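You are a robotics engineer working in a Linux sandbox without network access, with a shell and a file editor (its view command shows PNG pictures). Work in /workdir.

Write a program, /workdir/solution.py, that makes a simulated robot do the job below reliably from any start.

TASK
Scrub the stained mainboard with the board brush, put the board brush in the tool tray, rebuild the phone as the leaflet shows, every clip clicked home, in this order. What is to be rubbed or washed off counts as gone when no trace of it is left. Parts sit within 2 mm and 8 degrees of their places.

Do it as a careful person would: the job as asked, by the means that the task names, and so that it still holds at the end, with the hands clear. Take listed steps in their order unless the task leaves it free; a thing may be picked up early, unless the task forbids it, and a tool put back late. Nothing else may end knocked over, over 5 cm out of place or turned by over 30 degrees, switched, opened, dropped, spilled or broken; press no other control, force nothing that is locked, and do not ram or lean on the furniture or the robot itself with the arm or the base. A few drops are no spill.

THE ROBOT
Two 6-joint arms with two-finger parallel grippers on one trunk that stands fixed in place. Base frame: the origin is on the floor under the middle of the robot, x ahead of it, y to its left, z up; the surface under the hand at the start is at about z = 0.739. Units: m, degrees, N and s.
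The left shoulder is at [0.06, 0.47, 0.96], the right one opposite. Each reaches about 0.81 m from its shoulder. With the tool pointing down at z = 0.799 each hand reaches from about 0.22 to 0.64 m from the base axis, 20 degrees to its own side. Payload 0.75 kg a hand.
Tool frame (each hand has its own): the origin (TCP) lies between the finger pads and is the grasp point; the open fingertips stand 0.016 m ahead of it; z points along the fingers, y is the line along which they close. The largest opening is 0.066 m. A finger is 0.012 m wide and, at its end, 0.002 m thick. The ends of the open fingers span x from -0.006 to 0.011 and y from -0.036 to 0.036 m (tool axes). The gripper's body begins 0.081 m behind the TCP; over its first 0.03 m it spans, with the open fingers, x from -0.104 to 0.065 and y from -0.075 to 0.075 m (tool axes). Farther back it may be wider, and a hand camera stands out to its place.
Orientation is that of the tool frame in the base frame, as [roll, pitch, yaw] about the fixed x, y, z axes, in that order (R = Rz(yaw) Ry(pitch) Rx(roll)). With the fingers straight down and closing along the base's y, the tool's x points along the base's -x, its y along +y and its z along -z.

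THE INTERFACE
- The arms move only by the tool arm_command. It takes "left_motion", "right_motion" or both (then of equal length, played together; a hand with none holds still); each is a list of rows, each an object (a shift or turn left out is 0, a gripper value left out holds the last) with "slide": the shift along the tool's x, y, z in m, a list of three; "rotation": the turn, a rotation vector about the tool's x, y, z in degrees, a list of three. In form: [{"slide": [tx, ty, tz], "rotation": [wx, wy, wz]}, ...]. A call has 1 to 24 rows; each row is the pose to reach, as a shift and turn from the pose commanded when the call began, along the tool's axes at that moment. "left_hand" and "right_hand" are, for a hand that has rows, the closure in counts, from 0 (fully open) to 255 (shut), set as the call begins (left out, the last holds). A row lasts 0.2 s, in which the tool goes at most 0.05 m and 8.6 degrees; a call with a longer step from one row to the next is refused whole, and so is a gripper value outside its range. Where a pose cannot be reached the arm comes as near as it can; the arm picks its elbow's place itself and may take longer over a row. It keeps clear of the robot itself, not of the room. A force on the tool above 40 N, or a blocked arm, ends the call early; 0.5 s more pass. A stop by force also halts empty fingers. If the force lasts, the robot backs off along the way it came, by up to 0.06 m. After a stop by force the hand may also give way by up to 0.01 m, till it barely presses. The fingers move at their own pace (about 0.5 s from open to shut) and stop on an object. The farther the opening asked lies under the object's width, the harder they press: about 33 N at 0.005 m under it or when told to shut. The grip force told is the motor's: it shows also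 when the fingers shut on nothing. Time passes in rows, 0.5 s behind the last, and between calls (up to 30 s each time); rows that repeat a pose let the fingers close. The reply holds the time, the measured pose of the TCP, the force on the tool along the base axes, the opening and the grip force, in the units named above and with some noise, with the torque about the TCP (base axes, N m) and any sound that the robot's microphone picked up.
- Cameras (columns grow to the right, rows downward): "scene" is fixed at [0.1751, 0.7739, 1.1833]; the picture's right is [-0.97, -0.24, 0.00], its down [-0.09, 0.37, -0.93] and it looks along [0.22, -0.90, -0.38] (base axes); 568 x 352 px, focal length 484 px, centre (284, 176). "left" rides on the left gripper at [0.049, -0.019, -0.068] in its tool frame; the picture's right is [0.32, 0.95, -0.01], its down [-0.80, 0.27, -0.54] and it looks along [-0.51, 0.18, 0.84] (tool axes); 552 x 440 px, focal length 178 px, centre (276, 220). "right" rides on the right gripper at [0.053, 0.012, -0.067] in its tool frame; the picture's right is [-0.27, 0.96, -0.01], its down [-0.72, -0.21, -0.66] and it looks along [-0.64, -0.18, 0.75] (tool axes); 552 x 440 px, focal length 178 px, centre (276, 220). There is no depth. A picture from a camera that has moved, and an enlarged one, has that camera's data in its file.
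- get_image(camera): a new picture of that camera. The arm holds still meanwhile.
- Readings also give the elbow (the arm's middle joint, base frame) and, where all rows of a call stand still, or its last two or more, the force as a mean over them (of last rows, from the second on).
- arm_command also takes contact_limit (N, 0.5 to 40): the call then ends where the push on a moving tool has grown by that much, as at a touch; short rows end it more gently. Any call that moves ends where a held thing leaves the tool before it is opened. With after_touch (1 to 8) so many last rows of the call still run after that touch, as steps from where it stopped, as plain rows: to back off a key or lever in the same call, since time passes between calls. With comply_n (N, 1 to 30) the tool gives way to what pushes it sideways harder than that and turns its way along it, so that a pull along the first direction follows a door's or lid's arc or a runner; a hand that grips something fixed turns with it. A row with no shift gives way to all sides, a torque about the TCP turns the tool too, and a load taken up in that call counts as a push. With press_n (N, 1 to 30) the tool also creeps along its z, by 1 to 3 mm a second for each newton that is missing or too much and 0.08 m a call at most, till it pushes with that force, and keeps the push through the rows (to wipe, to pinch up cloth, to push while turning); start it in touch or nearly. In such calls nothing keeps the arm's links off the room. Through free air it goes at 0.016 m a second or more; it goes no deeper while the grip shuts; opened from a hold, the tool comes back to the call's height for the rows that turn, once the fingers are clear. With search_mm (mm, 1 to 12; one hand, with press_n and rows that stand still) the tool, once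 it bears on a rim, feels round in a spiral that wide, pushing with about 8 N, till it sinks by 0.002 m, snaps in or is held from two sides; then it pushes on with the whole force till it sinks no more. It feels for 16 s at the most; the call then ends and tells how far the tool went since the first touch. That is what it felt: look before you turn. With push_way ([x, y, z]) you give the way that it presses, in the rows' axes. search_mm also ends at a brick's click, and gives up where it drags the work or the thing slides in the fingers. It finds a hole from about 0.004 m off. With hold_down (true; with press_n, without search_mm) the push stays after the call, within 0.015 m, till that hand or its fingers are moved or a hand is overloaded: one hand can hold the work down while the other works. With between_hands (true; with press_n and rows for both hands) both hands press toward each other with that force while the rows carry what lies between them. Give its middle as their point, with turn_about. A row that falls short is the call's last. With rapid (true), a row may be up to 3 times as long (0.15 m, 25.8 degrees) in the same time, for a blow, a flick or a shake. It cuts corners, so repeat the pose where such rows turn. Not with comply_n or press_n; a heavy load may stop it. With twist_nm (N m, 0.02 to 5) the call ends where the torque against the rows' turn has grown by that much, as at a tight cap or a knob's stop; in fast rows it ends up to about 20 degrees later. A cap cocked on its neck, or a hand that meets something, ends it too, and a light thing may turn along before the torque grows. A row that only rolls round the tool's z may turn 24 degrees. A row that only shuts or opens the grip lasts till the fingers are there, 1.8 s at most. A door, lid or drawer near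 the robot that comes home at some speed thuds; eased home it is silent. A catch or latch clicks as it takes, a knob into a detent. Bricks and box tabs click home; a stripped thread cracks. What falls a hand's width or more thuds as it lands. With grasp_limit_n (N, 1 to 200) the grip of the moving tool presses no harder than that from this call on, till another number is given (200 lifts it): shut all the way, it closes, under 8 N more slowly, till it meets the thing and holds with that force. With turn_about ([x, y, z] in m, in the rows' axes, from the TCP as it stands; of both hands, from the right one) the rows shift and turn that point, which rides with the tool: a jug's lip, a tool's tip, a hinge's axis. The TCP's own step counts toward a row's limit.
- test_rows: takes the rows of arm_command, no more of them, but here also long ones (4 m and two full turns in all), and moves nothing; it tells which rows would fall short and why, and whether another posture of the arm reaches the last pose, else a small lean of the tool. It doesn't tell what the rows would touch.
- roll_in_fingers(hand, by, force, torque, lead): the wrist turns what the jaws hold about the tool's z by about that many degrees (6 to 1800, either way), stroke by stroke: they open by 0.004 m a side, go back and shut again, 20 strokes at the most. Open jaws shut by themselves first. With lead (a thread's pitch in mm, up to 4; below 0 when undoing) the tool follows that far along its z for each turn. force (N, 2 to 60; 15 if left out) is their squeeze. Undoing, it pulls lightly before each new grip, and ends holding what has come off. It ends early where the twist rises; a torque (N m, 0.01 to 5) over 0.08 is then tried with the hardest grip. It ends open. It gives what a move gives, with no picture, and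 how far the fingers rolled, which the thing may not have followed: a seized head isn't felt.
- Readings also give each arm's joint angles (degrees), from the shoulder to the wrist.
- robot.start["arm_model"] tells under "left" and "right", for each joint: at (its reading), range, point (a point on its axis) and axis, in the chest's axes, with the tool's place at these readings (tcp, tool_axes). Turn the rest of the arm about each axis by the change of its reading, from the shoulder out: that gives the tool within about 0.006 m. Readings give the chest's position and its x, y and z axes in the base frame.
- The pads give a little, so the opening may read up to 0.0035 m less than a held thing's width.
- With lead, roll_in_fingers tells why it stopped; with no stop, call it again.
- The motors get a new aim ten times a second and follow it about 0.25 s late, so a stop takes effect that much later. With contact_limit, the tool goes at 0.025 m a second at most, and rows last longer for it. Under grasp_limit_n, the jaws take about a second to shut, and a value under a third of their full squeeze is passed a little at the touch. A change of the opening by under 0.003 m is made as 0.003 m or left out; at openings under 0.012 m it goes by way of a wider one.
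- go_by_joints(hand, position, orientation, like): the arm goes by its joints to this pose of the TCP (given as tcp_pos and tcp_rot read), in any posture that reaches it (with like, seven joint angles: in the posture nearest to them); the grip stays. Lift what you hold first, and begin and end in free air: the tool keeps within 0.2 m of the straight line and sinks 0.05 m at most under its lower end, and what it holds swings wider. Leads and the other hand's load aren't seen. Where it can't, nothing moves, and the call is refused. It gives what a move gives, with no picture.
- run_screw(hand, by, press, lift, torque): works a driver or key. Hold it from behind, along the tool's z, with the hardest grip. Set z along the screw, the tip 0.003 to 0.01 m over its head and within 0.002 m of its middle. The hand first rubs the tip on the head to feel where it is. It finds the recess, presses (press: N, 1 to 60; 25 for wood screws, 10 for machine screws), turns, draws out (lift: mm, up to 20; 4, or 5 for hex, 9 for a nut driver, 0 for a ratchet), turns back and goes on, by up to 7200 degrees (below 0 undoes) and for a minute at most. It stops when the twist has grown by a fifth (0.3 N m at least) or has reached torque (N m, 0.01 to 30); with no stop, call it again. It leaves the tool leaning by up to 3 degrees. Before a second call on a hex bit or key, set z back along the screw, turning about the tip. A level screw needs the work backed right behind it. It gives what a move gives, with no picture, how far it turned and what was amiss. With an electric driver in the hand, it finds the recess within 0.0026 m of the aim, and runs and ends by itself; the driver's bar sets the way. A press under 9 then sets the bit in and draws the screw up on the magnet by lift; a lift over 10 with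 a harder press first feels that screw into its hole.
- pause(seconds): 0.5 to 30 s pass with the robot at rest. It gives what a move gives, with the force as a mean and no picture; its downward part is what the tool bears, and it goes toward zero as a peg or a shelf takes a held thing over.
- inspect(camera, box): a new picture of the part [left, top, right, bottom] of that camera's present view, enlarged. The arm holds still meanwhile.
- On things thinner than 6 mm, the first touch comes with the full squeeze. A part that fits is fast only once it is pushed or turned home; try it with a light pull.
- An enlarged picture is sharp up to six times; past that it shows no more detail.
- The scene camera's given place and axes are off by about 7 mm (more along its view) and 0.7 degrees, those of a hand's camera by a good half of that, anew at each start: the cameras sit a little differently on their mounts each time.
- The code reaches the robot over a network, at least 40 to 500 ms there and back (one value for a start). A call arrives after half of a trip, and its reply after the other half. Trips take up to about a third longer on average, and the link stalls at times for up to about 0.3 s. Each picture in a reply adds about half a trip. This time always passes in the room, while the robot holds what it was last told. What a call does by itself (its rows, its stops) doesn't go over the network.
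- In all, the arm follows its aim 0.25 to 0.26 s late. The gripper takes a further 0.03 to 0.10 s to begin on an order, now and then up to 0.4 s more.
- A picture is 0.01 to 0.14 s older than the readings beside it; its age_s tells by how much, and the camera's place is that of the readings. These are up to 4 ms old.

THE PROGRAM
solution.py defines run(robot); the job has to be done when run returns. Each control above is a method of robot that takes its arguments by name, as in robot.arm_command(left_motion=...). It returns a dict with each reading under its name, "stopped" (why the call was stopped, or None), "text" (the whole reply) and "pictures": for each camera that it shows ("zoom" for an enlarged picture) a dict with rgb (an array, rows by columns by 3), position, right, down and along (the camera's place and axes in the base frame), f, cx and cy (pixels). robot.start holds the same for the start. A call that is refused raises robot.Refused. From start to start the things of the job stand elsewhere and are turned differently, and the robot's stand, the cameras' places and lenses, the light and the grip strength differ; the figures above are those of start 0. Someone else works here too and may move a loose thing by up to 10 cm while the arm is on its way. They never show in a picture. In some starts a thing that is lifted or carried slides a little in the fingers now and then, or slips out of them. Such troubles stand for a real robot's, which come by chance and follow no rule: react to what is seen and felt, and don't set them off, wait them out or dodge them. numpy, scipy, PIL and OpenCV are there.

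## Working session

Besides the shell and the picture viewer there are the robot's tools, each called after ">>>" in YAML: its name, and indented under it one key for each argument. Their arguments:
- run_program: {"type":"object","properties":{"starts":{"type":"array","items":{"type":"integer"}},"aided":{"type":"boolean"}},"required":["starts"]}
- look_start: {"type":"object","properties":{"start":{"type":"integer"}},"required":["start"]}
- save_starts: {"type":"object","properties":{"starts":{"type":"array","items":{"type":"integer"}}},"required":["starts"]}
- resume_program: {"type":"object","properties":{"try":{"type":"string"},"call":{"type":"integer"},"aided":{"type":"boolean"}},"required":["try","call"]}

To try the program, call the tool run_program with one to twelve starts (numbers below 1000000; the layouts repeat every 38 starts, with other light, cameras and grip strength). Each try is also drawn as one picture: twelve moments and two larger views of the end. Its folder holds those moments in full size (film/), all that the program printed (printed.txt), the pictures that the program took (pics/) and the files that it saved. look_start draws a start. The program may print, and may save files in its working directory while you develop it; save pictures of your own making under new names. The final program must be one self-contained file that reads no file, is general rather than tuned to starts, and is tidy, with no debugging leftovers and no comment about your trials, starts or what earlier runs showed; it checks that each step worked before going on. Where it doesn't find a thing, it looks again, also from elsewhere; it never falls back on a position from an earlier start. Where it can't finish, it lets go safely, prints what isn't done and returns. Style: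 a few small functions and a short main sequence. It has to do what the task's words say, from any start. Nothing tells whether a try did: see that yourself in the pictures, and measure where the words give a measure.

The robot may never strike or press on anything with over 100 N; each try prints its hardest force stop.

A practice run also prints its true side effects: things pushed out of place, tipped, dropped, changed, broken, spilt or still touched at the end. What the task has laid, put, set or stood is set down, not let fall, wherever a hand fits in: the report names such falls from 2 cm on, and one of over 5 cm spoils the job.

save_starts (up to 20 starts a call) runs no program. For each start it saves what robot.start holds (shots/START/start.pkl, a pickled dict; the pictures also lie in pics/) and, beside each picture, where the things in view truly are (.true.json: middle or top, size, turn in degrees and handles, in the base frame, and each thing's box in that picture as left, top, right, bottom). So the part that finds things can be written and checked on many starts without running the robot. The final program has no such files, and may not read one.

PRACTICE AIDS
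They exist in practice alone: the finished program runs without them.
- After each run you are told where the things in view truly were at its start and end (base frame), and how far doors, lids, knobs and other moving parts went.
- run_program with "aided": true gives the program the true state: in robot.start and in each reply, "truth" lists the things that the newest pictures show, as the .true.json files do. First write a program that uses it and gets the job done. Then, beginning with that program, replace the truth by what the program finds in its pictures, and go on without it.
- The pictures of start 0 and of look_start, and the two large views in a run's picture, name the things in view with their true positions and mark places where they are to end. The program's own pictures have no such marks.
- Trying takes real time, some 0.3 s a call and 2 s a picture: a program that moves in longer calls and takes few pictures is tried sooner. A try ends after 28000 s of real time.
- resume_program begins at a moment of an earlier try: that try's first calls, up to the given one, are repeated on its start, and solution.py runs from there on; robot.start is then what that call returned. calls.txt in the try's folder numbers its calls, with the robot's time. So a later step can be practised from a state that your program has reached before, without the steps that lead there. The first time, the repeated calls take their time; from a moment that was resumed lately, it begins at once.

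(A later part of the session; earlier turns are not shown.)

```bash
cd /workdir && cat src/c_vision.py src/e_arm.py
```

```text
# ------------------------------------------------------------------ seeing

def camera_pose(picture):
    T = pose(np.array(picture["position"]) * 1000)
    T[:3, :3] = Rotation.from_matrix(np.stack([picture[axis] for axis in ("right", "down", "along")], 1)).as_matrix()
    return T


class View:
    """Pictures that one camera took without moving. Points are in the camera's axes."""

    def __init__(self):
        self.pictures, self.screens = [], []

    def add(self, picture):
        image = cv2.GaussianBlur(np.float32(picture["rgb"]), (0, 0), 0.7) + 12
        self.pictures.append((picture["f"], np.array([picture["cx"], picture["cy"]]) - 0.5, image))
        self.pictures.sort(key=lambda p: -p[0])

    def screen_off(self, bodies):
        """Leave out what lies behind these convex bodies."""
        self.screens = []
        for corners in bodies:
            corners = np.c_[corners[:, :2], corners[:, 2].clip(3)]
            hull = corners[cv2.convexHull(np.float32(corners[:, :2] / corners[:, 2:]), returnPoints=False)[:, 0]]
            self.screens.append(unit(np.cross(np.roll(hull, -1, 0), hull)))

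    def clear(self, points, margin=0.5):
        free = points[:, 2] > 10
        for normals in self.screens:
            free &= (points @ normals.T).max(1) > margin
        return free

    def sample(self, points):
        """The colours at rows of points, each row from the sharpest picture that holds it, and its focal length."""
        rays = points[..., :2] / np.maximum(points[..., 2:], 1)
        colours, focal = np.full(points.shape, 12, np.float32), np.zeros(len(points))
        for f, centre, image in self.pictures:
            pixels = np.float32(rays * f + centre)
            inside = (focal == 0) & ((pixels > 1) & (pixels < np.array(image.shape[1::-1]) - 2)).all((1, 2))
            if inside.any():
                colours[inside], focal[inside] = cv2.remap(image, pixels[inside], None, cv2.INTER_LINEAR), f
        return colours, focal


class Edges:
    """How well the pictures show each edge point of a shape, at steps across the edge."""

    def __init__(self, view, edges, T, reach, step):
        points, ways, change = (part[view.clear(apply(T, edges[0]))] for part in edges)
        seen, along = apply(T, points), ways @ T[:3, :3].T
        across = unit(np.cross(seen, along))
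        self.step, self.offsets = step, step * np.arange(-round(reach / step), round(reach / step) + 1)
        line = seen[:, None] + across[:, None] * self.offsets[:, None]
        colours, focal = view.sample(np.concatenate([line + s * along[:, None] for s in (-.3, 0, .3)], 1))
        ok = focal > 0
        colours = colours[ok].reshape(-1, 3, len(self.offsets), 3).mean(1)
        slope = 3 * gaussian_filter1d(colours, 1.2, axis=1, order=1, mode="nearest")
        self.pixel = seen[ok, 2] / focal[ok]
        contrast = slope / colours * np.maximum(1, self.pixel / step)[:, None, None]
        expected = np.nan_to_num(change[ok])[:, None]
        fitting = np.where(norm(expected, axis=2) > 0.5, (1.5 * (unit(contrast) * unit(expected)).sum(2) + .3).clip(0, 1), 1)
        power = (contrast ** 2).sum(2)
        self.score, self.strength = fitting * power / (power + 0.2 ** 2), fitting * norm(slope, axis=2)
        self.weight = np.where(norm(change[ok], axis=1) < 0.3, 0.3, 1)
        self.points, across = points[ok], across[ok] @ T[:3, :3]
        self.slopes = np.c_[across, np.radians(np.cross(self.points, across))]

    def nearest(self, spread):
        """The offset of the likeliest edge at each point, and its score."""
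        m, rows = self.strength, np.arange(len(self.strength))
        peak = np.pad((m[:, 1:-1] > m[:, :-2]) & (m[:, 1:-1] >= m[:, 2:]), ((0, 0), (1, 1)))
        merit = peak * self.score * np.sqrt(m) * np.exp(-0.5 * (self.offsets / spread) ** 2)
        k = merit.argmax(1).clip(1, len(self.offsets) - 2)
        a, b, c = m[rows, k - 1], m[rows, k], m[rows, k + 1]
        return (self.offsets[k] + self.step * (0.5 * (a - c) / (a - 2 * b + c - 1e-9)).clip(-1, 1),
                (peak * self.score)[rows, k])

    def best_move(self, covariance):
        """A random search, within the prior, for the small motion that puts most points on edges."""
        random, root = np.random.default_rng(0), np.linalg.cholesky(covariance)
        some = np.arange(0, len(self.score), len(self.score) // 300 + 1)
        slopes = self.slopes[some] @ root / self.step
        typical = np.sqrt((slopes ** 2).sum(1).mean())
        best = np.zeros((1, 6))
        for spread in (1.3, 0.6, 0.3, 0.15):
            score = gaussian_filter1d(self.score[some], max(0.5, typical * spread / 5), axis=1) * self.weight[some, None]
            tries = np.r_[best, best[np.arange(1200) % len(best)] + spread * random.normal(size=(1200, 6))]
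            k = (tries @ slopes.T + len(self.offsets) / 2).astype(int).clip(0, len(self.offsets) - 1)
            merit = score[np.arange(len(some)), k].mean(1) - 0.002 * (tries ** 2).sum(1)
            best = tries[np.argsort(-merit)[:12]]
        return root @ best[0]


def refine(view, shape, T, prior, move, search):
    """Improve the motion from T to a shape in a view, first searching within a covariance.

    Gives the share of the edges found, the motion, its information matrix and a narrower covariance to search.
    """
    start = T @ nudge(move)
    visible = shape.edges(inv(start)[:3, 3])
    edges = Edges(view, visible, start, 1, 1)
    if len(edges.pixel) < 12:
        return 0.0, move, np.zeros((6, 6)), None
    fine = max(0.12, np.percentile(edges.pixel, 25))
    spread = edges.slopes.T @ edges.slopes / len(edges.slopes)
    doubt = np.sqrt(np.trace(spread @ search))
    edges = Edges(view, visible, start, 3.5 * doubt + 3 * fine, max(fine, doubt / 12))
    move = as_vector(nudge(move) @ nudge(edges.best_move(search)))
    for reach in (max(6 * fine, doubt / 2), 5 * fine, 4 * fine, 3.5 * fine):
        edges = Edges(view, visible, T @ nudge(move), reach + fine, max(0.7 * fine, reach / 10))
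        offset, score = edges.nearest(reach / 1.5)
        noise = np.hypot(0.07, 0.3 * edges.pixel) * np.sqrt(5 / shape.step)
        step = np.zeros(6)
        for _ in range(4):
            found = score / (1 + ((offset - edges.slopes @ step) / (reach / 2)) ** 2) ** 2
            weighted = edges.slopes.T * (found * edges.weight / noise ** 2)
            step = np.linalg.solve(weighted @ edges.slopes + prior, weighted @ offset - prior @ move)
        move = as_vector(nudge(move) @ nudge(step))
    narrower = inv(prior + spread / (doubt / 4.5) ** 2) if doubt > 0.6 else None
    return found @ edges.weight / max(edges.weight.sum(), 10), move, weighted @ edges.slopes, narrower


def fit(view, shape, T, covariance, hint=None):
    """Match a shape near the pose T, or near a hinted pose that tells its bearing and turn."""
    prior, search, best = inv(covariance), covariance, (-1, np.zeros(6))
    if hint is not None:
        ray, told = unit(inv(T)[:3, :3] @ hint[:3, 3]), np.diag([0, 0, 0, 0, 0, 0.1])
        told[:3, :3] = (np.eye(3) - np.outer(ray, ray)) / shape.step ** 2
        search = inv(prior + told)
        best = -1, search @ told @ as_vector(inv(T) @ hint)
    while search is not None:
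        *result, search = refine(view, shape, T, prior, best[1], search)
        best = max(best, result, key=lambda r: r[0])
    return best


def top_view(view, plane, half, cell):
    """A square of a plane as seen from straight above, and where the pictures show it."""
    steps = np.arange(-round(half / cell), round(half / cell)) * cell
    steps = (steps[:, None] + cell * np.array([.25, .75])).ravel()
    points = np.float32(plane[:3, 3] + steps[:, None] * plane[:3, 0] + steps[:, None, None] * plane[:3, 1])
    rays = points[..., :2] / np.maximum(points[..., 2:], 1)
    image, shown = np.ones(points.shape, np.float32), np.zeros(points.shape[:2], bool)
    for f, centre, picture in view.pictures[::-1]:
        pixels = np.float32(rays * f + centre)
        inside = ((pixels > 1) & (pixels < np.array(picture.shape[1::-1]) - 2)).all(2)
        layer = cv2.remap(picture, pixels, None, cv2.INTER_LINEAR)
        if (inside & shown).any():
            layer *= image[inside & shown].mean(0) / layer[inside & shown].mean(0)
        image[inside], shown = layer[inside], shown | inside
    shown &= view.clear(points.reshape(-1, 3), 2).reshape(shown.shape)
    image, shown = (cv2.resize(np.float32(a), None, fx=.5, fy=.5, interpolation=cv2.INTER_AREA) for a in (image, shown))
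    return image, cv2.erode(shown, np.ones((5, 5))) > 0.9


def features(image):
    """Per pixel: the direction of the edge there, and its signed steps in brightness and in two colour differences."""
    mix = np.float32([[.58, 1.4, -.8], [.58, 0, 1.6], [.58, -1.4, -.8]])
    tone = np.log(cv2.GaussianBlur(image, (0, 0), 0.6)) @ mix
    gx, gy = cv2.Sobel(tone, -1, 1, 0) / 4, cv2.Sobel(tone, -1, 0, 1) / 4
    scale = 1 / np.sqrt((gx ** 2 + gy ** 2).sum(2, keepdims=True) + 0.3 ** 2)
    gx, gy = gx * scale, gy * scale
    return np.dstack([(gx ** 2 - gy ** 2).sum(2), 2 * (gx * gy).sum(2), gx, gy])


class Survey:
    """Searches a square of a plane for shapes that lie flat in it."""

    def __init__(self, view, plane, half, cell):
        self.plane, self.cell = plane, cell
        self.image, self.shown = top_view(view, plane, half, cell)
        self.size = cv2.getOptimalDFTSize(len(self.image))
        seen = features(self.image) * self.shown[..., None]
        self.spectra = [self.spectrum(a) for a in (seen, (seen ** 2).sum(2), np.float32(self.shown))]

    def spectrum(self, a):
        return fft.rfft2(a, (self.size, self.size), axes=(0, 1))

    def find(self, shape, yaws, count=1):
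        """The best places of a shape, as (likeness, pose before the camera)."""
        drawing = shape.drawing(self.cell, np.median(self.image[self.shown], 0) if self.shown.any() else 1)
        n, best, turn = len(drawing), -1, 0
        span = len(self.image) - n + 1
        for yaw in yaws:
            turned = cv2.warpAffine(drawing, cv2.getRotationMatrix2D(((n - 1) / 2,) * 2, -float(yaw), 1), (n, n),
                                    borderMode=cv2.BORDER_REPLICATE)
            model, area = features(turned[..., :3]), cv2.dilate(turned[..., 3], np.ones((7, 7)))
            power = (model ** 2).sum(2)
            products = [a * self.spectrum(b).conj() for a, b in zip(self.spectra, (model, area, power))]
            common, seen, shown = (fft.irfft2(p, (self.size, self.size))[:span, :span]
                                   for p in (products[0].sum(2), *products[1:]))
            likeness = 2 * common / (seen + np.maximum(shown, 0.7 * power.sum()))
            best, turn = np.maximum(best, likeness), np.where(likeness > best, yaw, turn)
        places = []
        for _ in range(count):
            row, column = np.unravel_index(best.argmax(), best.shape)
            x, y = (np.array([column, row]) + (1 - span) / 2) * self.cell
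            places.append((best[row, column], self.plane @ pose([x, y, -shape.face], turn[row, column] * Z)))
            best = np.where(np.hypot(*(np.indices(best.shape).T - [row, column]).T) < n / 4, -1, best)
        return places


class Thing:
    """Something whose pose is tracked: in the room, or in the tool's axes while a hand holds it."""

    def __init__(self, name, shape):
        self.name, self.shape, self.pose, self.hand, self.slot = name, shape, None, None, None


class Belief:
    """A Kalman filter over the arms' errors, the height of the table and the poses of things."""
    # per arm: six joint offsets, three sags, a shift of the shoulder and the camera's seat
    ARM_DOUBT = np.array([.7, 1.5, 2, 2.5, 2.5, 2, .7, 1.2, .4, 2, 2, 2, 2.5, 2.5, 4, .3, .3, .3])
    ARM_DRIFT = np.array([0, 0, 0, .04, .04, .04, 0, 0, 0, .25, .25, .25, 0, 0, 0, 0, 0, 0])
    READING = np.diag([.1, .1, .1, .04, .04, .04]) ** 2

    def __init__(self, table):
        self.state, self.covariance, self.things = np.array([table], float), np.array([[12.0 ** 2]]), []

    @property
    def table(self):
        return self.state[0]

    def reserve(self, doubt):
        slot = np.arange(len(self.state), len(self.state) + len(doubt))
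        self.state, self.covariance = np.pad(self.state, (0, len(slot))), np.pad(self.covariance, (0, len(slot)))
        self.loosen(slot, doubt)
        return slot

    def loosen(self, slot, doubt):
        self.covariance[slot, slot] += np.square(doubt)

    def put(self, thing, T, doubt, hand=None):
        """Start a thing afresh. In the room, the doubt of its height counts from the table."""
        if thing.slot is None:
            thing.slot = self.reserve(np.zeros(6))
            self.things.append(thing)
        thing.pose, thing.hand, P = T, hand, self.covariance
        P[thing.slot], P[:, thing.slot] = 0, 0
        if hand is None:
            P[thing.slot[:3]] = np.outer(T[2, :3], P[0])
            P[:, thing.slot[:3]] = np.outer(P[:, 0], T[2, :3])
        self.loosen(thing.slot, doubt)

    def expect(self, arm, thing):
        """The thing's pose before the arm's camera, how that depends on the state, and its covariance."""
        T = inv(arm.mount if thing.hand is arm else arm.eye) @ thing.pose
        H = np.zeros((6, len(self.state)))
        H[:, thing.slot], H[:, arm.slot[12:]] = np.eye(6), -adjoint(inv(T))
        noise = 1e-2 * self.READING
        if thing.hand is not arm:
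            from_tool = adjoint(inv(arm.mount @ T))
            H[:, arm.slot[:12]] = -from_tool @ arm.sensitivity()
            noise = from_tool @ self.READING @ from_tool.T
        return T, H, H @ self.covariance @ H.T + noise

    def observe(self, arm, view, thing, least=0.35, hints=(None,)):
        """Match a thing in a view and learn from it if it is there. Gives the share of its edges found, or 0."""
        T, H, S = self.expect(arm, thing)
        quality, move, information = max((fit(view, thing.shape, T, S, hint) for hint in hints), key=lambda r: r[0])
        surprise = np.sqrt(move @ inv(S) @ move)
        DEBUG.fit(arm, view, thing, T, S, move, quality, surprise)
        if quality < least or surprise > 7:
            return 0
        self.update(H, S, move, information)
        return quality

    def update(self, H, S, move, information):
        PH = self.covariance @ H.T
        change = PH @ np.linalg.solve(S, move)
        self.covariance -= PH @ information @ inv(np.eye(6) + S @ information) @ PH.T
        self.covariance = (self.covariance + self.covariance.T) / 2 + np.diag(0.02 * change) ** 2
        self.state += change
        for thing in self.things:
            thing.pose = thing.pose @ nudge(change[thing.slot])


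# -------------------------------------------------------------------- arms

class Trouble(Exception):
    """A step did not work."""


def hand_pose(tip, yaw, lean=0):
    """The tool pose with the fingertips there, pointing down and leaning toward the heading yaw."""
    return pose(tip, yaw * Z) @ spin((180 - lean) * Y) @ pose(-TIP)


class Arm:
    """One arm, commanded joint by joint so that its sag and friction can be allowed for."""
    SAG = np.array([0, -1.25, -.45, 0, -.08, 0])        # command minus angle, in the middle of the friction
    FRICTION = np.array([.33, .8, .42, .14, .12, .27])  # half the width of the dead band
    SCATTER = np.array([.06, .12, .18, .14, .2, .12])   # of where a joint comes to rest
    STIFFNESS = np.radians([43, 265, 227, 10, 37, 10.4]) * 1000     # N mm per degree
    LIFT_LIMIT = 69.9

    def __init__(self, robot, belief, side):
        self.robot, self.belief, self.side = robot, belief, side
        self.slot, self.load, self.clicks, self.q = belief.reserve(belief.ARM_DOUBT), None, 0, 0
        self.read(robot.start)
        picture = robot.start["pictures"][side]
        self.focal, self.middle = picture["f"], np.array([picture["cx"], picture["cy"]])
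        self.given_mount, self.mount_readings = inv(forward(side, self.q)) @ camera_pose(picture), []
        self.command, self.sag, self.friction = self.q + self.SAG, self.SAG, self.FRICTION
        self.sag_doubt, self.friction_doubt = self.SCATTER ** 2, (0.15 * self.FRICTION) ** 2
        self.fingers, self.parked = Thing("fingers", None), False
        belief.put(self.fingers, np.eye(4), np.zeros(6), self)

    # what is known about it

    def read(self, reply):
        def value(name):
            return np.array(reply[f"{self.side}_{name}"], float)
        before, self.q = self.q, np.delete(value("joint angles"), 2)
        self.travel = min(1, norm((self.q - before) * [1, 1, .5, 1, .5, .3]) / 30)
        self.belief.loosen(self.slot, np.sqrt(self.travel) * self.belief.ARM_DRIFT)
        self.poses = [pose(value("tcp_pos") * 1000,
                           Rotation.from_euler("xyz", value("tcp_rot"), degrees=True).as_rotvec(degrees=True))]
        self.angles, self.force, self.opening = self.q, value("contact_force"), 1000 * value("opening")
        self.squeeze, self.reply, self.view = value("finger_force"), reply, View()
        self.clicks += sum(line.count("snap") for line in reply.get("text", "").splitlines() if line.startswith("heard"))
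        self.fuse()

    def fuse(self):
        """The joint angles that agree best with all readings taken at this posture."""
        back = inv(forward(self.side, self.angles))
        weight = np.sqrt(len(self.poses)) / np.array([.12, .12, .12, .05, .05, .05])
        miss = np.mean([as_vector(back @ T) for T in self.poses], 0)
        A = np.r_[jacobian(self.side, self.angles) * weight[:, None], np.eye(6) / 0.04]
        self.q = self.angles + np.linalg.lstsq(A, np.r_[miss * weight, np.zeros(6)], rcond=None)[0]

    @staticmethod
    def bending(q):
        """How each offset and sag of the error model shows in the joints."""
        levers = np.sin(np.radians([q[1] + 11, q[1] + q[2], q[1] + q[2] + q[4]])) - [.85, .95, 0]
        return np.c_[np.eye(6), np.eye(6)[:, [1, 2, 4]] * levers]

    def sensitivity(self):
        J = jacobian(self.side, self.q + self.offsets(self.q))
        return np.c_[J @ self.bending(self.q), np.r_[self.tool[:3, :3].T, np.zeros((3, 3))]]

    def offsets(self, q):
        return self.bending(q) @ self.belief.state[self.slot[:9]]

    def pose_at(self, q):
        return pose(self.belief.state[self.slot[9:12]]) @ forward(self.side, q + self.offsets(q))

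    def joints_for(self, T):
        q = inverse(self.side, pose(-self.belief.state[self.slot[9:12]]) @ T)
        return q - self.offsets(q - self.offsets(q))

    @property
    def tool(self):
        return self.pose_at(self.q)

    @property
    def tip(self):
        return apply(self.tool, TIP)

    @property
    def mount(self):
        return self.given_mount @ nudge(self.belief.state[self.slot[12:]])

    @property
    def eye(self):
        return self.tool @ self.mount

    # its camera

    def snap(self, point=None, size=0):
        """Add a picture to the view from this posture: whole, or enlarged to a patch of that size at the point."""
        while self.travel > 0.01:
            self.read(self.robot.pause(seconds=0.5))
        if point is None:
            picture = self.robot.get_image(camera=self.side)["pictures"][self.side]
        else:
            seen = apply(inv(self.eye), point)
            scale = self.focal / max(seen[2], 10)
            half = self.middle * np.clip(size * scale / (2 * self.middle[1]), 1 / 6, 1)
            centre = np.clip(seen[:2] * scale + self.middle, half, 2 * self.middle - half)
            box = [float(v) for v in np.r_[centre - half, centre + half]]
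            picture = self.robot.inspect(camera=self.side, box=box)["pictures"]["zoom"]
        told = camera_pose(picture) @ inv(self.given_mount)
        self.mount_readings.append(as_vector(inv(told) @ self.poses[0]))
        self.poses.append(told @ nudge(np.mean(self.mount_readings, 0)))
        self.fuse()
        self.view.add(picture)
        DEBUG.picture(self, picture)

    def see(self, thing, least=0.35, within=0, yaws=(-6, -3, 0, 3, 6)):
        """Match a thing in the pictures taken at this posture, after a search within so many mm of its place."""
        bodies = [] if thing is self.fingers else Fingers(self.opening).blades(60)
        if self.load and self.load is not thing:
            bodies.append(apply(self.load.pose, self.load.shape.points))
        self.view.screen_off([apply(inv(self.mount), body) for body in bodies])
        hints, shape = [None], thing.shape
        if within:
            T, _, S = self.belief.expect(self, thing)
            ray = inv(T)[:3, 3]
            doubt = np.sqrt(ray @ S[:3, :3] @ ray) / (ray @ ray)
            planes = [pose(k * doubt * T[:3, 3]) @ T @ pose(shape.face * Z)
                      for k in ((-1.6, -0.8, 0, 0.8, 1.6) if doubt * shape.radius > 1.5 * shape.step else (0,))]
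            hints += [Survey(self.view, plane, shape.radius + 5 * shape.step + within, shape.step).find(shape, yaws)[0][1]
                      for plane in planes]
        return self.belief.observe(self, self.view, thing, least, hints)

    # its motion

    def swing(self, T):
        """Go through free air by the joints. This also sets the command to a known pose."""
        q = self.joints_for(T) + self.sag
        aim = forward(self.side, q)
        angles = Rotation.from_matrix(aim[:3, :3]).as_euler("xyz", degrees=True)
        self.read(self.robot.go_by_joints(hand=self.side, position=list(aim[:3, 3] / 1000), orientation=list(angles)))
        self.command = q

    def send(self, commands, opening=None, **options):
        """Play rows of joint commands."""
        if opening is not None:
            options[f"{self.side}_hand"] = int(round(255 * np.clip(1 - opening / 66, 0, 1)))
        commands = np.array(commands)
        commands[:, 1] = commands[:, 1].clip(max=self.LIFT_LIMIT)
        for first in range(0, len(commands), 24):
            chunk, back = commands[first:first + 24], inv(forward(self.side, self.command))
            moves = [as_vector(back @ forward(self.side, q)) for q in chunk]
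            options[f"{self.side}_motion"] = [{"slide": list(m[:3] / 1000), "rotation": list(m[3:])} for m in moves]
            self.read(self.robot.arm_command(**options))
            self.command = self.q if self.reply["stopped"] else chunk[-1]
            DEBUG.move(self)
            if self.reply["stopped"]:
                raise Trouble(self.reply["stopped"])

    def grip(self, opening, rows=3, **options):
        self.send([self.command] * rows, opening, **options)

    def follow(self, path, **options):
        """Lead each joint through these angles, its command ahead by its friction. Gives their last directions."""
        steps = np.diff([self.q, *path], axis=0)
        ways = np.tanh(steps / [.01, .01, .01, .2, .2, .15])
        self.send(path + self.sag + ways * self.friction, **options)
        return ways[-1]

    def go(self, *goals, pace=30, **options):
        """Move the tool in straight lines through these poses, easing out of the first and into the last."""
        poses = [self.tool]
        for start, goal in zip([self.tool, *goals], goals):
            move = as_vector(inv(start) @ goal)
            n = int(max(norm(move[:3]) / pace, norm(move[3:]) / 6.5)) + 1
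            poses += [between(start, goal, step / n) for step in range(1, n + 1)]
        poses[1:1] = [between(*poses[:2], 0.3)]
        poses[-1:-1] = [between(*poses[-2:], 0.65)]
        self.follow([self.joints_for(T) for T in poses[1:]], **options)

    def adjust(self, step):
        """Make one small step of the joints, and learn their sag and friction from the miss."""
        before = self.q
        way = self.follow([before + step])
        miss = (before + step - self.q + 0.1 * way * (abs(self.q - before) < 0.04) * [1, 1, 1, 0, 0, 1]).clip(-.6, .6)
        gain = (step != 0) / (self.sag_doubt + way ** 2 * self.friction_doubt + self.SCATTER ** 2)
        self.sag = (self.sag + gain * self.sag_doubt * miss).clip(self.SAG - 0.6, self.SAG + 0.6)
        self.friction = (self.friction + gain * self.friction_doubt * way * miss).clip(*np.outer([.5, 1.7], self.FRICTION))
        self.sag_doubt = self.sag_doubt * (1 - gain * self.sag_doubt) + (0.02 * self.FRICTION) ** 2
        self.friction_doubt = self.friction_doubt * (1 - gain * way ** 2 * self.friction_doubt) + (0.02 * self.FRICTION) ** 2

    def steer(self, goal, points, across, upright, tries=40):
        """Adjust the joints till these points of the tool are within so many mm of where the goal has them."""
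        scale = np.r_[np.tile([across, across, upright], len(points)), 2.5, 2.5, 2.5]
        self.sag_doubt = np.maximum(self.sag_doubt, np.square([.02, .1, .1, .03, .05, .03]))
        for attempt in range(tries + 1):
            T = self.tool
            J = np.kron(np.eye(2), T[:3, :3]) @ jacobian(self.side, self.q + self.offsets(self.q))
            levers = np.radians(np.dot(points, T[:3, :3].T))
            A = np.vstack([J[:3] + np.cross(J[3:].T, lever).T for lever in levers] + [J[3:]]) / scale[:, None]
            miss = np.r_[(apply(goal, points) - apply(T, points)).ravel(), as_vector(goal @ inv(T))[3:]] / scale
            DEBUG.steer(self, attempt, miss * scale, len(points))
            if abs(miss).max() < 1 + attempt / tries or attempt == tries:
                DEBUG.steered(self)
                return abs(miss).max() < 2
            self.adjust(self.best_step(A, miss))

    @staticmethod
    def best_step(A, miss):
        """The step that removes the miss with the fewest of the three heavy joints, which stay put when unused."""
        for heavy in ((0, 0, 0), (0, 1, 0), (0, 0, 1), (1, 0, 0), (0, 1, 1), (1, 1, 0), (1, 1, 1)):
            used = A * [*heavy, 1, 1, 1]
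            step = np.linalg.solve(used.T @ used + 0.3 * np.eye(6), used.T @ miss)
            if abs(A @ step - miss).max() < 0.85 - 0.15 * sum(heavy):
                break
        return step

    def push(self, T, force, rows=3):
        """Command the joints so far beyond the pose T that the tool, if it is held there, pushes with this force."""
        q = self.joints_for(T)
        torque = np.degrees(jacobian(self.side, q).T) @ np.r_[force @ T[:3, :3], np.radians(np.cross(TIP, force @ T[:3, :3]))]
        self.send(np.linspace(self.command, q + self.sag + torque / self.STIFFNESS, rows + 1)[1:])
```

```bash
cd /workdir && cat src/f_plan.py src/g_hand.py src/h_bench.py
```

```text
# ---------------------------------------------------------------- planning

def hand_angles(T):
    """The yaw and the lean of a tool pose."""
    yaw = heading(T[:, 1]) - 90
    return yaw, heading([-T[2, 2], T[:3, 2] @ spin(yaw * Z)[:3, 0]])


def strain(arm, T):
    """How awkward tool poses are for an arm; infinite where it cannot take them."""
    q = inverse(arm.side, T) - arm.offsets(np.array([0, 62, 45, 0, 45, 0]))
    _, lift, elbow, twist, bend, roll = np.moveaxis(abs(q), -1, 0)
    lean = np.degrees(np.arccos(np.clip(-T[..., 2, 2], -1, 1)))
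    terms = [lean / 40, (55 - elbow) / 15, (lift - 64) / 4, twist / 70, (28 - bend) / 15, roll / 300]
    possible = ((lift < 70) & (elbow > 20) & (twist < 100) & (bend > 15) & (bend < 118) & (roll < 160)
                & (norm((T[..., :2, 3] - 120 * T[..., :2, 2]), axis=-1) > 235))
    return np.where(possible, np.square(np.maximum(terms, 0)).sum(0), np.inf)


def in_reach(arm, T, elbow=45):
    """The pose, drawn toward the shoulder as far as it takes to keep the elbow bent."""
    inward = pose(-2 * unit((T[:3, 3] - SHOULDER[arm.side]) * [1, 1, 0]))
    while arm.joints_for(T)[2] < elbow:
        T = inward @ T
    return T


def route(arm, A, B):
    """Tool poses from A to B along which the wrist stays within its limits and a held thing stays level."""
    (yaw_a, lean_a), (yaw_b, lean_b) = hand_angles(A), hand_angles(B)
    q_a, q_b = arm.joints_for(A), arm.joints_for(B)
    turn = wrap(yaw_b - yaw_a)
    for turn in (turn, turn - np.copysign(360, turn)):
        n = int(max(norm(B[:3, 3] - A[:3, 3]) / 29, np.hypot(turn, lean_b - lean_a) / 6.3)) + 1
        stops = np.linspace([*apply(A, TIP), yaw_a, lean_a], [*apply(B, TIP), yaw_a + turn, lean_b], n + 1)
        path = [in_reach(arm, hand_pose(s[:3], *s[3:]), min(40, q_a[2], q_b[2])) for s in stops[1:-1]] + [B]
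        q = np.array([q_a] + [arm.joints_for(T) for T in path])
        if abs(np.diff(q, axis=0)).max() < 45 and abs(q[1:, [3, 5]]).max() < 172 and q[:, 4].max() < 124:
            return path
    return None


def pinch(x, y, yaw, lean, low, middle):
    """The tool pose with the fingers' lowest corner at the height low, and their blades centred at the height middle."""
    T = hand_pose([0, 0, low + 5 * abs(np.sin(np.radians(lean)))], 0, lean)
    blade = apply(T, np.r_[BLADE_END[1:3], BLADE_END[1:3] + 30 * BLADE_TAPER[1:3]])
    corner = blade[:2, 2].argmin()
    sides = [np.interp(middle, blade[i, 2] + [0, 1e-3, 2e-3], blade[i, 0]) for i in ([corner, 0, 2], [corner, 1, 3])]
    return pose([x, y, 0], yaw * Z) @ pose(-np.mean(sides) * X) @ T


def grasps(thing, depth):
    """All ways to pinch a thing: tool poses in its axes, widths, and what speaks against each."""
    middle = min(thing.shape.prisms[0][2] - 0.5, 2.2)
    options = [(pinch(x, y, yaw + flip, lean, -depth, middle), width, (norm(np.subtract((x, y), thing.grips[0][:2])) / 25) ** 2)
               for x, y, yaw, width in thing.grips for flip in (0, 180) for lean in range(-30, 51, 5)]
    return [np.array(column) for column in zip(*options)]


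def plan(arms, thing, goals, stops):
    """The first leg of the easiest way to one of the goals, if need be by way of stops: arm, grasp, width and end."""
    G, widths, awkward = grasps(thing, thing.depth)
    places = np.array([level(thing.pose), *goals, *stops])
    cost = np.array([strain(arm, places[:, None] @ G) + awkward for arm in arms])
    rest = np.where(np.isin(np.arange(len(places)), 1 + np.arange(len(goals))), 0, np.inf)
    for _ in range(2):
        onward = (cost + rest[:, None]).min(1, keepdims=True)
        rest[1 + len(goals):] = 1.5 + (cost + onward).min((0, 2))[1 + len(goals):]
    total = cost[:, :1] + cost + rest[:, None]
    for a, place, g in zip(*np.unravel_index(np.argsort(total, None)[:200], total.shape)):
        if np.isfinite(total[a, place, g]) and route(arms[a], *(pose(30 * Z) @ places[[0, place]] @ G[g])):
            DEBUG.say("plan", thing.name, arms[a].side, "stop" * int(place > len(goals)), np.round(hand_angles(G[g])), widths[g],
                      np.array([cost[a, 0, g], cost[a, place, g], rest[place]]))
            return arms[a], G[g], widths[g], place - 1
    raise Trouble(f"no arm can carry the {thing.name} to its place")


# ---------------------------------------------------------------- handling

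CARRY = 46      # how high over the table the fingertips travel


def raised(T, height):
    return pose(height * Z) @ T


def aloft(arm, T, height=CARRY):
    return raised(T, max(0, arm.belief.table + height - apply(T, TIP)[2]))


def travel(arm, T, **options):
    """Bring the tool to a pose over the things on the table."""
    start, end = aloft(arm, arm.tool), aloft(arm, T)
    path = route(arm, start, end)
    if path:
        return arm.go(start, *path, T, **options)
    if arm.load:
        raise Trouble(f"the wrist cannot turn the {arm.load.name} that far")
    arm.go(in_reach(arm, aloft(arm, start, 130)))
    arm.swing(in_reach(arm, aloft(arm, end, 130)))
    arm.go(end, T, **options)


def viewpoint(arm, T, point, side, height=CARRY):
    """A tool pose turned like T, from which the camera sees the point past the fingers, so many degrees to one side."""
    T = aloft(arm, T, height)
    eye, ray = (T @ arm.mount)[:3, 3], T[:3, :3] @ np.tan(np.radians([-12, side, 45]))
    return in_reach(arm, pose(point - eye - ray * (point - eye)[2] / ray[2]) @ T, 30)


def look(arm, thing, **options):
    T = arm.tool @ thing.pose if thing.hand else thing.pose
    arm.snap(apply(T, thing.shape.face * Z), 2 * thing.shape.radius + 16 + 2 * options.get("within", 0))
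    return arm.see(thing, **options)


def examine(arm, things, T, height=CARRY):
    """Measure where things are from two sides, with the hand turned as in T."""
    for side, within in ((-20, 12), (20, 5)):
        travel(arm, viewpoint(arm, T, apply(T, TIP), side, height), opening=66)
        for thing in things:
            if not look(arm, thing, within=within):
                raise Trouble(f"the {thing.name} is not where it was")


def pick(arm, thing, G, width, touch=False):
    """Pinch a thing with the tool at G in its axes, and lift it."""
    pads = TIP + np.c_[box(10, width), np.zeros(4)]
    arm.go(aloft(arm, thing.pose @ G), raised(thing.pose @ G, 10), opening=width + 9)
    look(arm, thing)
    arm.steer(raised(level(thing.pose) @ G, 8), pads, 0.8, 2)
    arm.go(level(thing.pose) @ G, pace=4)
    if touch:
        arm.push(level(thing.pose) @ G, -11 * Z)
        arm.push(arm.tool, -2 * Z)
    else:
        arm.steer(level(thing.pose) @ G, pads, 0.7, 0.5)
    look(arm, thing)
    held = inv(arm.tool) @ thing.pose
    DEBUG.say("before", as_vector(G @ held), arm.force)
    arm.grip(0, 6, grasp_limit_n=15)
    DEBUG.say("opening", arm.opening, width)
    if not -3 < arm.opening - width < 2:
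        raise Trouble(f"the fingers missed the {thing.name}")
    arm.belief.put(thing, held, [.7, .7, .25, 1, 1, 2], arm)
    arm.load = thing
    look(arm, thing)
    arm.go(raised(arm.tool, 20), pace=6)
    arm.belief.loosen(thing.slot, [.2, .2, .1, 2, 2, 1])
    look(arm, thing)
    DEBUG.say("held", as_vector(G @ thing.pose), arm.opening)


def let_go(arm, T, doubt):
    """Open the fingers a little, expect their load at T, and draw them up."""
    thing, arm.load = arm.load, None
    arm.grip(arm.opening + 6)
    arm.belief.put(thing, T, doubt)
    arm.go(raised(arm.tool, 15), pace=6)


def set_down(arm, T):
    """Lay the load on the table."""
    thing = arm.load
    travel(arm, raised(T @ inv(thing.pose), 10))
    look(arm, thing)
    arm.go(raised(T @ inv(thing.pose), -1), pace=3)
    arm.push(T @ inv(thing.pose), -6 * Z)
    DEBUG.say("set down", as_vector(inv(T) @ arm.tool @ thing.pose), arm.force)
    rest = level(arm.tool @ thing.pose)
    let_go(arm, raised(rest, T[2, 3] - rest[2, 3]), [1, 1, .3, .1, .1, 2])


def lay_in(arm, phone, seat):
    """Hold the load just over its seat in the phone and let it drop in."""
    part = arm.load

    def over(gap):
        T = seat @ inv(part.pose)
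        points = np.vstack([apply(T, Fingers(arm.opening + wider).outline()) for wider in (0, 3, 6)]
                           + [apply(seat, part.shape.points * [1, 1, 0])])
        return phone.pose @ raised(T, gap + max(1, -phone.shape.clearance(points, 1.5)))

    def check():
        arm.snap(apply(phone.pose @ seat, [0, 0, 0]), 120)
        arm.belief.loosen(part.slot, [.05, .05, .05, .3, .3, .2])
        look(arm, part)
        arm.see(phone)

    travel(arm, over(20))
    for side in (-20, 20):
        travel(arm, viewpoint(arm, over(20), apply(over(0), TIP), side))
        arm.snap(apply(over(0), TIP), 100)
        look(arm, phone, within=12)
    arm.go(over(15), over(5))
    check()
    for _ in range(4):
        corners = apply(part.pose, part.shape.corners())
        arm.steer(over(1.3), corners, 0.2, 0.7)
        check()
        miss = apply(arm.tool, corners) - apply(over(1.3), corners)
        DEBUG.say("hover", as_vector(inv(phone.pose @ seat) @ arm.tool @ part.pose), arm.force)
        if abs(miss[:, :2]).max() < 0.35:
            break
    let_go(arm, phone.pose @ raised(seat, 1), [.7, .7, 1.5, 3, 3, 2])


def touches(point):
    """Tool poses that bring a corner of the shut fingers to a point."""
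    return np.array([hand_pose(point, yaw, lean) @ pose([-5.8 * np.sign(lean), 0, 0.2])
                     for yaw in range(0, 360, 15) for lean in (-30, -20, -12, 12, 16, 20, 25, 30, 35, 40, 45, 50)])


def press_pose(arms, phone, point):
    options = touches(point)
    cost = np.array([strain(arm, phone.pose @ options) + 0.5 * k for k, arm in enumerate(arms)])
    for a, k in zip(*np.unravel_index(np.argsort(cost, None), cost.shape)):
        if np.isfinite(cost[a, k]) and phone.shape.clearance(apply(options[k], Fingers(0.5).outline()), 1.5) > 0.3:
            return arms[a], options[k]
    raise Trouble("no fingertip gets there")


def press(arm, phone, T):
    travel(arm, raised(phone.pose @ T, 12), opening=0)
    arm.snap(apply(phone.pose @ T, TIP), 110)
    arm.see(phone)
    arm.go(raised(phone.pose @ T, 5), pace=4)
    arm.steer(raised(phone.pose @ T, 4), [TIP], 0.5, 1)
    out = []
    for force in (3, 10, 16, 22, 28, 34, 10):
        before = arm.clicks
        arm.push(phone.pose @ T, -force * Z)
        out.append((force, apply(inv(phone.pose), arm.tip) - apply(T, TIP), round(arm.force[2]), "CLICK" * (arm.clicks - before)))
    DEBUG.say("press", np.round(apply(T, TIP), 1), np.round(hand_angles(T)), out[1][1], out[-2][1], *["%d:%.1f/%d%s" % (f, p[2], r, c) for f, p, r, c in out])
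    arm.push(phone.pose @ T, 0 * Z)
    arm.go(raised(arm.tool, 12), pace=5)
    arm.belief.loosen(phone.slot, [.5, .5, 0, 0, 0, .4])


# --------------------------------------------------------------- the bench

def overlook(arm, point, distance, turn=0, least_lean=0):
    """A tool pose that points at the point from this far away, leaning as little as the arm's reach allows."""
    yaw = heading(point - SHOULDER[arm.side])
    options = np.array([hand_pose(point, yaw, lean) @ spin(turn * Z) @ pose([-8, 0, -distance])
                        for lean in range(least_lean, 60, 5)])
    return in_reach(arm, options[np.argmin(strain(arm, options) + np.arange(len(options)) / 4)], 30)


class Scan:
    """Sharp pictures of a square of the table, kept to be searched."""

    def __init__(self, arm, centre, distance, turn=0):
        self.centre, self.half = np.r_[centre[:2], arm.belief.table], 0.43 * (distance + 85)
        travel(arm, overlook(arm, self.centre, distance, turn), opening=66)
        arm.snap()
        for corner in box(self.half, self.half):
            arm.snap(self.centre + [*corner, 0], 1.3 * self.half)
        self.view, self.eye = arm.view, arm.eye
        self.view.screen_off([apply(inv(arm.mount), blade) for blade in Fingers(66).blades(60)])

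    def find(self, shape, height, yaws, count=1):
        """The best places for a shape that stands so high over the table, as (likeness, pose)."""
        plane = inv(self.eye) @ pose(self.centre + (height + shape.face) * Z)
        survey = Survey(self.view, plane, self.half + shape.radius, np.clip(shape.radius / 30, 0.55, 2))
        return [(likeness, self.eye @ T) for likeness, T in survey.find(shape, yaws, count)]


class Bench:
    """The two arms and what they know of the things before them."""

    def __init__(self, robot):
        self.belief = Belief(739)
        self.arms = [Arm(robot, self.belief, side) for side in ("left", "right")]
        self.phone, self.parts, self.scans = Thing("phone frame", Shape(JIG_TOP + FRAME)), phone_parts(), []

    def use(self, arm):
        """Take the other arm out of the way."""
        for other in self.arms:
            if other is not arm and not other.parked:
                if other.tip[2] < self.belief.table + 120:
                    other.go(aloft(other, other.tool), in_reach(other, aloft(other, other.tool, 130)))
                other.swing(hand_pose(SHOULDER[other.side] * [1, .85, 1] + [270, 0, -30], 0))
            other.parked = other is not arm
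        return arm

    def find_phone(self, arm):
        for centre in ((470, -50), (450, -250), (450, 150)):
            scan = Scan(arm, centre, 300)
            for likeness, T in scan.find(self.phone.shape, JIG, range(0, 360, 4), 2):
                DEBUG.say("phone?", likeness, as_vector(T))
                self.belief.put(self.phone, T, [30, 30, 0, .02, .02, 5])
                travel(arm, overlook(arm, T[:3, 3], 170))
                if look(arm, self.phone, least=0.55, within=40, yaws=np.add.outer([0, 180], [-6, -3, 0, 3, 6]).ravel()):
                    return
        raise Trouble("the phone frame is not to be seen")

    def calibrate(self, arm):
        """Learn where the camera sits from its view of the fingers, and the joints' errors from views of the phone."""
        for opening in (66, 33.13, 8.02):
            arm.grip(opening)
            arm.fingers.shape = Fingers(opening - 0.1)
            for side in (-1, 1) if opening > 30 else (0,):
                arm.snap(apply(arm.tool, TIP + [0, side * opening / 2, -5]), 45)
            arm.see(arm.fingers)
        good = 0
        for distance, turn, lean in 2 * [(130, 0, 10), (90, 70, 0), (70, -60, 15), (70, 0, 35), (60, 0, -10)]:
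            travel(arm, overlook(arm, self.phone.pose[:3, 3], distance if good else 130, turn, lean), opening=66)
            for x in (-45, 45):
                arm.snap(apply(self.phone.pose, x * X), 120)
            good += arm.see(self.phone, 0.55, within=40) > 0
            if good == 5:
                return
        raise Trouble(f"the {arm.side} camera does not make out the phone frame")

    def survey(self, arm, turn=0):
        side = np.sign(SHOULDER[arm.side][1])
        for x, y in ((340, 140), (620, 140), (620, 420), (340, 420)):
            self.scans.append(Scan(self.use(arm), (x, side * y - 30), 300, turn))

    def get_bearings(self):
        for arm in self.arms[::-1]:
            self.use(arm).swing(overlook(arm, np.array([470, -50, self.belief.table]), 250))
            if self.phone.pose is None:
                self.find_phone(arm)
            travel(arm, overlook(arm, np.r_[330, 0.32 * SHOULDER[arm.side][1], self.belief.table], 90))
            self.calibrate(arm)
            DEBUG.say("cal", self.belief.state[arm.slot], self.belief.table, as_vector(self.phone.pose))
            self.survey(arm)
        self.phone.shape = Shape(FRAME)
```

```bash
cd /workdir && cat src/z_debug.py x_common.py x6.py x7.py mk.sh lt.sh lg.py off.py
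```

```text
import pickle, time, re, os
np.set_printoptions(precision=2, suppress=True, linewidth=200)


def draw_fit(view, shape, T, T0=None, size=300, label=''):
    P = shape.edges(inv(T)[:3, 3])[0]
    C = apply(T, P); P = P[view.clear(C)]; C = apply(T, P)
    best = None
    for f, c, im in view.pictures:
        u = C[:, :2] / C[:, 2:] * f + c
        ok = ((u > 0) & (u < im.shape[1::-1])).all(1)
        if best is None or ok.sum() * f > best[0]: best = (ok.sum() * f, f, c, im, u[ok])
    _, f, c, im, u = best
    lo, hi = (u.min(0), u.max(0)) if len(u) else (np.zeros(2), np.array(im.shape[1::-1]))
    w = min(max((hi - lo).max() * 1.15 + 40, 60), 552); k = size / w; o = (lo + hi) / 2 - w / 2
    out = cv2.warpAffine(np.uint8(255 * ((im[..., ::-1] - 12).clip(0, 255) / 255) ** .75), np.c_[np.eye(2) * k, -o * k], (size, size), flags=cv2.INTER_CUBIC)
    for TT, col, st in ((T0, (0, 0, 255), 4), (T, (0, 255, 0), 1)):
        if TT is None: continue
        C = apply(TT, P[::st])
        for x, y in np.round((C[:, :2] / C[:, 2:] * f + c - o) * k).astype(int):
            if 0 <= x < size and 0 <= y < size: out[y, x] = col
    cv2.putText(out, label, (2, 11), 0, .38, (0, 0, 0), 3); cv2.putText(out, label, (2, 11), 0, .38, (0, 255, 255), 1)
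    return out


class DEBUG:
    n = 0; npic = 0; calls = 0; log = None; txt = None

    @classmethod
    def keep(c, *a):
        if c.log is None: c.log = open('log.pkl', 'wb')
        pickle.dump(a, c.log); c.log.flush()

    @classmethod
    def say(c, *a):
        if c.txt is None: c.txt = open('log.txt', 'w')
        print('[%d]' % c.calls, *a, file=c.txt, flush=True)

    @classmethod
    def picture(c, arm, p):
        c.npic += 1
        arm.view.ids = getattr(arm.view, 'ids', []) + [c.npic]
        c.keep('pic', c.npic, p['f'], p['cx'], p['cy'], cv2.imencode('.jpg', p['rgb'][..., ::-1], [cv2.IMWRITE_JPEG_QUALITY, 95])[1], arm.side, arm.q, arm.eye, arm.mount, arm.opening, arm.belief.table, arm.belief.state[arm.slot])

    @classmethod
    def fit(c, arm, view, thing, T, S, move, quality, surprise):
        c.n += 1
        c.say('  fit', c.n, 'pic', c.npic, arm.side[0], thing.name, 'held' if thing.hand else '', 'q %.2f s %.1f' % (quality, surprise), move, 'sd', np.sqrt(np.diag(S)))
        im = draw_fit(view, thing.shape, T @ nudge(move), T, label='%d %s q%.2f s%.1f' % (c.n, thing.name, quality, surprise))
        c.keep('fit', c.n, thing.name, view.ids, view.screens, T, S, move, quality, surprise, cv2.imencode('.png', im)[1], arm.side, arm.q, bool(thing.hand))

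    @classmethod
    def move(c, arm):
        r = arm.reply
        c.keep('move', c.calls, arm.side, arm.command, arm.q, arm.force, arm.tool, r['time_s'])
        extra = [l for l in r['text'].split('\n') if not re.match(r'(time_s|left_|right_|chest|stops so far|left joints allow|right joints allow)', l) and l.strip()]
        if r['stopped'] or extra: c.say('  TEXT', extra)

    @classmethod
    def steer(c, arm, attempt, miss, n):
        if attempt == 0: c.trail = []
        u = spin(heading(arm.tip - SHOULDER[arm.side]) * Z)[:3, :3]
        e = np.r_[miss[:3 * n].reshape(-1, 3).mean(0) @ u, miss[3 * n:] @ u]
        c.trail.append((e, arm.q.copy(), arm.command.copy()))

    @classmethod
    def steered(c, arm):
        c.keep('steer', c.calls, c.trail)
        c.say('  steer', len(c.trail) - 1, 'from', c.trail[0][0], 'to', c.trail[-1][0], 'q', np.round(arm.q))

    @classmethod
    def wrap(c, robot):
        class W:
            start = robot.start; Refused = robot.Refused
            def __getattr__(s, name):
                def f(**k):
                    r = getattr(robot, name)(**k); c.calls += 1
                    if 'truth' in r: c.truth.update({t['name']: t for t in r['truth']})
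                    return r
                return f
        c.truth = {t['name']: t for t in robot.start.get('truth', [])}
        return W()

    @classmethod
    def checkpoint(c, state, label):
        def enc(o, seen):
            if type(o).__name__ == 'W': return ('robot',)
            if isinstance(o, Shape): return ('shape', o.prisms)
            if isinstance(o, View): return ('view',)
            if isinstance(o, (list, tuple)): return ('list' if isinstance(o, list) else 'tuple', [enc(x, seen) for x in o])
            if isinstance(o, dict): return ('dict', [(enc(k, seen), enc(x, seen)) for k, x in o.items() if k not in ('pictures', 'truth')])
            if type(o).__name__ in globals() and hasattr(o, '__dict__'):
                if id(o) in seen: return ('ref', id(o))
                seen.add(id(o)); return ('obj', id(o), type(o).__name__, enc(o.__dict__, seen))
            return ('val', o)
        pickle.dump((enc(state, set()), c.calls, c.n, c.npic, c.truth), open('ck%d.pkl' % c.calls, 'wb'))
        c.say('CHECKPOINT', label)

    @classmethod
    def restore(c, robot, path):
        objs = {}
        def dec(e):
            k = e[0]
            if k == 'robot': return robot
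            if k == 'shape': return Shape(e[1])
            if k == 'view': return View()
            if k in ('list', 'tuple'): return (list if k == 'list' else tuple)([dec(x) for x in e[1]])
            if k == 'dict': return {dec(a): dec(b) for a, b in e[1]}
            if k == 'ref': return objs[e[1]]
            if k == 'obj':
                o = objs[e[1]] = object.__new__(globals()[e[2]]); o.__dict__.update(dec(e[3])); return o
            return e[1]
        e, c.calls, c.n, c.npic, c.truth = pickle.load(open(path, 'rb'))
        return dec(e)

say=DEBUG.say
def tpose(n):
    t=DEBUG.truth[n];return pose(np.r_[t['centre'][:2],t['foot_top_z'][0]]*1000,t['yaw']*Z)
def rel(n):
    t=DEBUG.truth[n];return np.round(as_vector(inv(tpose('phone frame'))@tpose(n))[[0,1,2,5]],1),'tilt',t['tilt'],'h',round(1000*(t['foot_top_z'][1]-t['foot_top_z'][0]))

RESUME=None
def install(B,arms,F,p):
    b=tpose('board brush');stops=[pose(np.r_[apply(b,[x,y,0])[:2],B.table],yaw*Z) for x in (-60,0,60) for y in (45*np.sign(b[0,1]),) for yaw in range(0,360,15)][:0]
    T=tpose(p.name);perched=p.name not in('main camera','wide camera')
    if perched: T[2,3]=B.table+(16 if p.name=='back cover' else POST)
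    B.put(p,T,[1.5,1.5,.2 if perched else 1,.1,.1,1.5])
    A,G,w,k=plan(arms,p,[F.pose@s for s in p.seats],stops);use(A,arms)
    examine(A,[p],p.pose@G);pick(A,p,G,w);seat=p.seats[k]
    lay_in(A,F,seat)
    for bt in p.buttons:
        top=p.shape.tops[p.shape.label(np.array(bt,float))]
        A,T=press_pose([A]+[a for a in arms if a is not A],F,apply(seat,[*bt,top]));use(A,arms)
        if bt is p.buttons[0]:
            examine(A,[F,p],F.pose@T,60);say('laid',as_vector(inv(F.pose@seat)@p.pose),*rel(p.name))
        press(A,F,T)
    B.put(p,F.pose@seat,[.7,.7,1.5,2,2,2]);examine(A,[F,p],F.pose@T,60);say('PRESSED',p.name,k,as_vector(inv(F.pose@seat)@p.pose),*rel(p.name),'t',A.reply['time_s'],time.process_time())
    F.shape=Shape(F.shape.prisms+moved(p.shape.prisms,seat))
def run(robot):
    robot=DEBUG.wrap(robot)
    if RESUME: B,arms,F,i0=DEBUG.restore(robot,RESUME)
    else: B,arms,F=setup(robot);i0=0;F.shape=Shape(FRAME)
    for i,p in list(enumerate(phone_parts()))[i0:]:
        DEBUG.checkpoint((B,arms,F,i),p.name)
        try: install(B,arms,F,p)
        except (Trouble,KeyError) as e:
            say('TROUBLE',p.name,e)
            for A in arms:
                if not A.parked: A.load=None;A.grip(A.opening+6);A.go(raised(A.tool,30),pace=6);A.swing(in_reach(A,raised(A.tool,60)))

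def run(robot):
    robot=DEBUG.wrap(robot);b=Bench(robot);b.get_bearings();say('true',as_vector(tpose('phone frame')),'t',b.arms[0].reply['time_s'],time.process_time())
    DEBUG.keep('scans',[(s.view.ids,s.view.screens,s.eye,s.centre,s.half) for s in b.scans],DEBUG.truth)
    DEBUG.checkpoint((b,0),'surveyed');say(list(DEBUG.truth))
    F=tpose('phone frame')
    for A in b.arms:
        for n in ('main camera','wide camera','board brush','tool tray'):
            if n not in DEBUG.truth: continue
            T=tpose(n);p=T[:3,3]
            if (p[1]>0)!=(A.side=='left'): continue
            b.use(A)
            for turn,lean in ((-50,0),(50,20)):
                travel(A,overlook(A,p,55 if 'camera' in n else 90,turn,lean))
                if 'camera' in n: A.snap(p+3*Z,40)
                elif 'brush' in n: A.snap(apply(T,[-35,0,8]),130);A.snap(apply(T,[60,0,8]),70)
                else: A.snap(p,260)
            say(n,'pics to',DEBUG.npic,DEBUG.truth[n]['tilt'],DEBUG.truth[n]['foot_top_z'])
    A=[a for a in b.arms if not a.parked][0];yaw=DEBUG.truth['stained mainboard']['yaw']+90
    p=F[:3,3]+spin(yaw*Z)[:3,0]*330+[0,0,100]
    A.go(aloft(A,A.tool,150));A.swing(hand_pose([380,0,1000],heading(p-[380,0,0]),50));A.snap(p,420);say('leaflet',DEBUG.npic)
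#!/bin/bash
# usage: mk.sh experiment.py
cd /workdir; cat src/a_math.py src/b_shapes.py src/c_vision.py src/d_parts.py src/e_arm.py src/f_plan.py src/g_hand.py src/h_bench.py src/z_debug.py "$@" > solution.py; python3 -c "import solution"
#!/bin/bash
# last log (or run given), without sd column
d=$(ls -d /workdir/runs/$1* | tail -1); sed 's/ sd .*//; s/  */ /g; s/np.float64//g' $d/log.txt | cut -c1-${W:-200} | grep -v "${V:-zzzz}" | sed -n "${R:-1,80}p"
"""python3 lg.py RUN fits a b | pics a b | pic list"""
import sys,pickle,glob,cv2,numpy as np
from mont import mont
def rundir(r): return sorted(glob.glob('/workdir/runs/'+(r if '_' in r else '%03d_*'%int(r))))[0]
def load(r):
    f=open(rundir(r)+'/log.pkl','rb');L=[]
    try:
        while 1: L.append(pickle.load(f))
    except Exception: return L
def ids(a):
    o=[]
    for s in a.split(','):
        p=list(map(int,s.split('-')));o+=range(p[0],p[-1]+1)
    return o
if __name__=='__main__':
    L=load(sys.argv[1]);I=ids(sys.argv[3]);sc=float(sys.argv[4]) if len(sys.argv)>4 else 1
    if sys.argv[2]=='fits':
        ims=[cv2.imdecode(l[10],1) for l in L if l[0]=='fit' and l[1] in I];out=mont(ims,min(len(ims),int(1600/300/sc)),sc)
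    else:
        P=[l for l in L if l[0]=='pic' and l[1] in I];out=mont([np.uint8(255*(cv2.imdecode(l[5],1)/255)**.8) for l in P],min(len(P),int(1700/552/sc)),sc,[l[1] for l in P])
    cv2.imwrite('/workdir/v/a.png',out)
"""offline helpers: rebuild views from a run's log"""
from solution import *
import lg
def views(run):
    L=lg.load(run);P={l[1]:l for l in L if l[0]=='pic'};Fs={l[1]:l for l in L if l[0]=='fit'}
    return L,P,Fs
def mkview(P,ids,screens=()):
    v=View()
    for i in ids: p=P[i];v.add(dict(f=p[2],cx=p[3],cy=p[4],rgb=cv2.imdecode(p[5],1)[...,::-1]))
    v.screens=list(screens);v.ids=ids;return v
import glob
def bench(run):
    """the bench after the survey, with its scans' pictures, and the truth"""
    L,P,Fs=views(run);sc=[l for l in L if l[0]=='scans'][0]
    b=DEBUG.restore(None,sorted(glob.glob(lg.rundir(run)+'/ck*.pkl'),key=lambda f:int(f.split('ck')[-1][:-4]))[0])[0]
    return b,P,sc[1],sc[2]
def eye_of(b,p):
    A=[a for a in b.arms if a.side==p[6]][0];return A.pose_at(p[7])@A.mount
def true_pose(b,truth,n):
    def tp(t): return pose(np.r_[(t.get('centre') or t['top'])[:2],t['foot_top_z'][0] if 'foot_top_z' in t else t['top'][2]-.004]*1000,t['yaw']*Z)
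    return level(b.phone.pose)@inv(tp(truth['phone frame']))@tp(truth[n])
```

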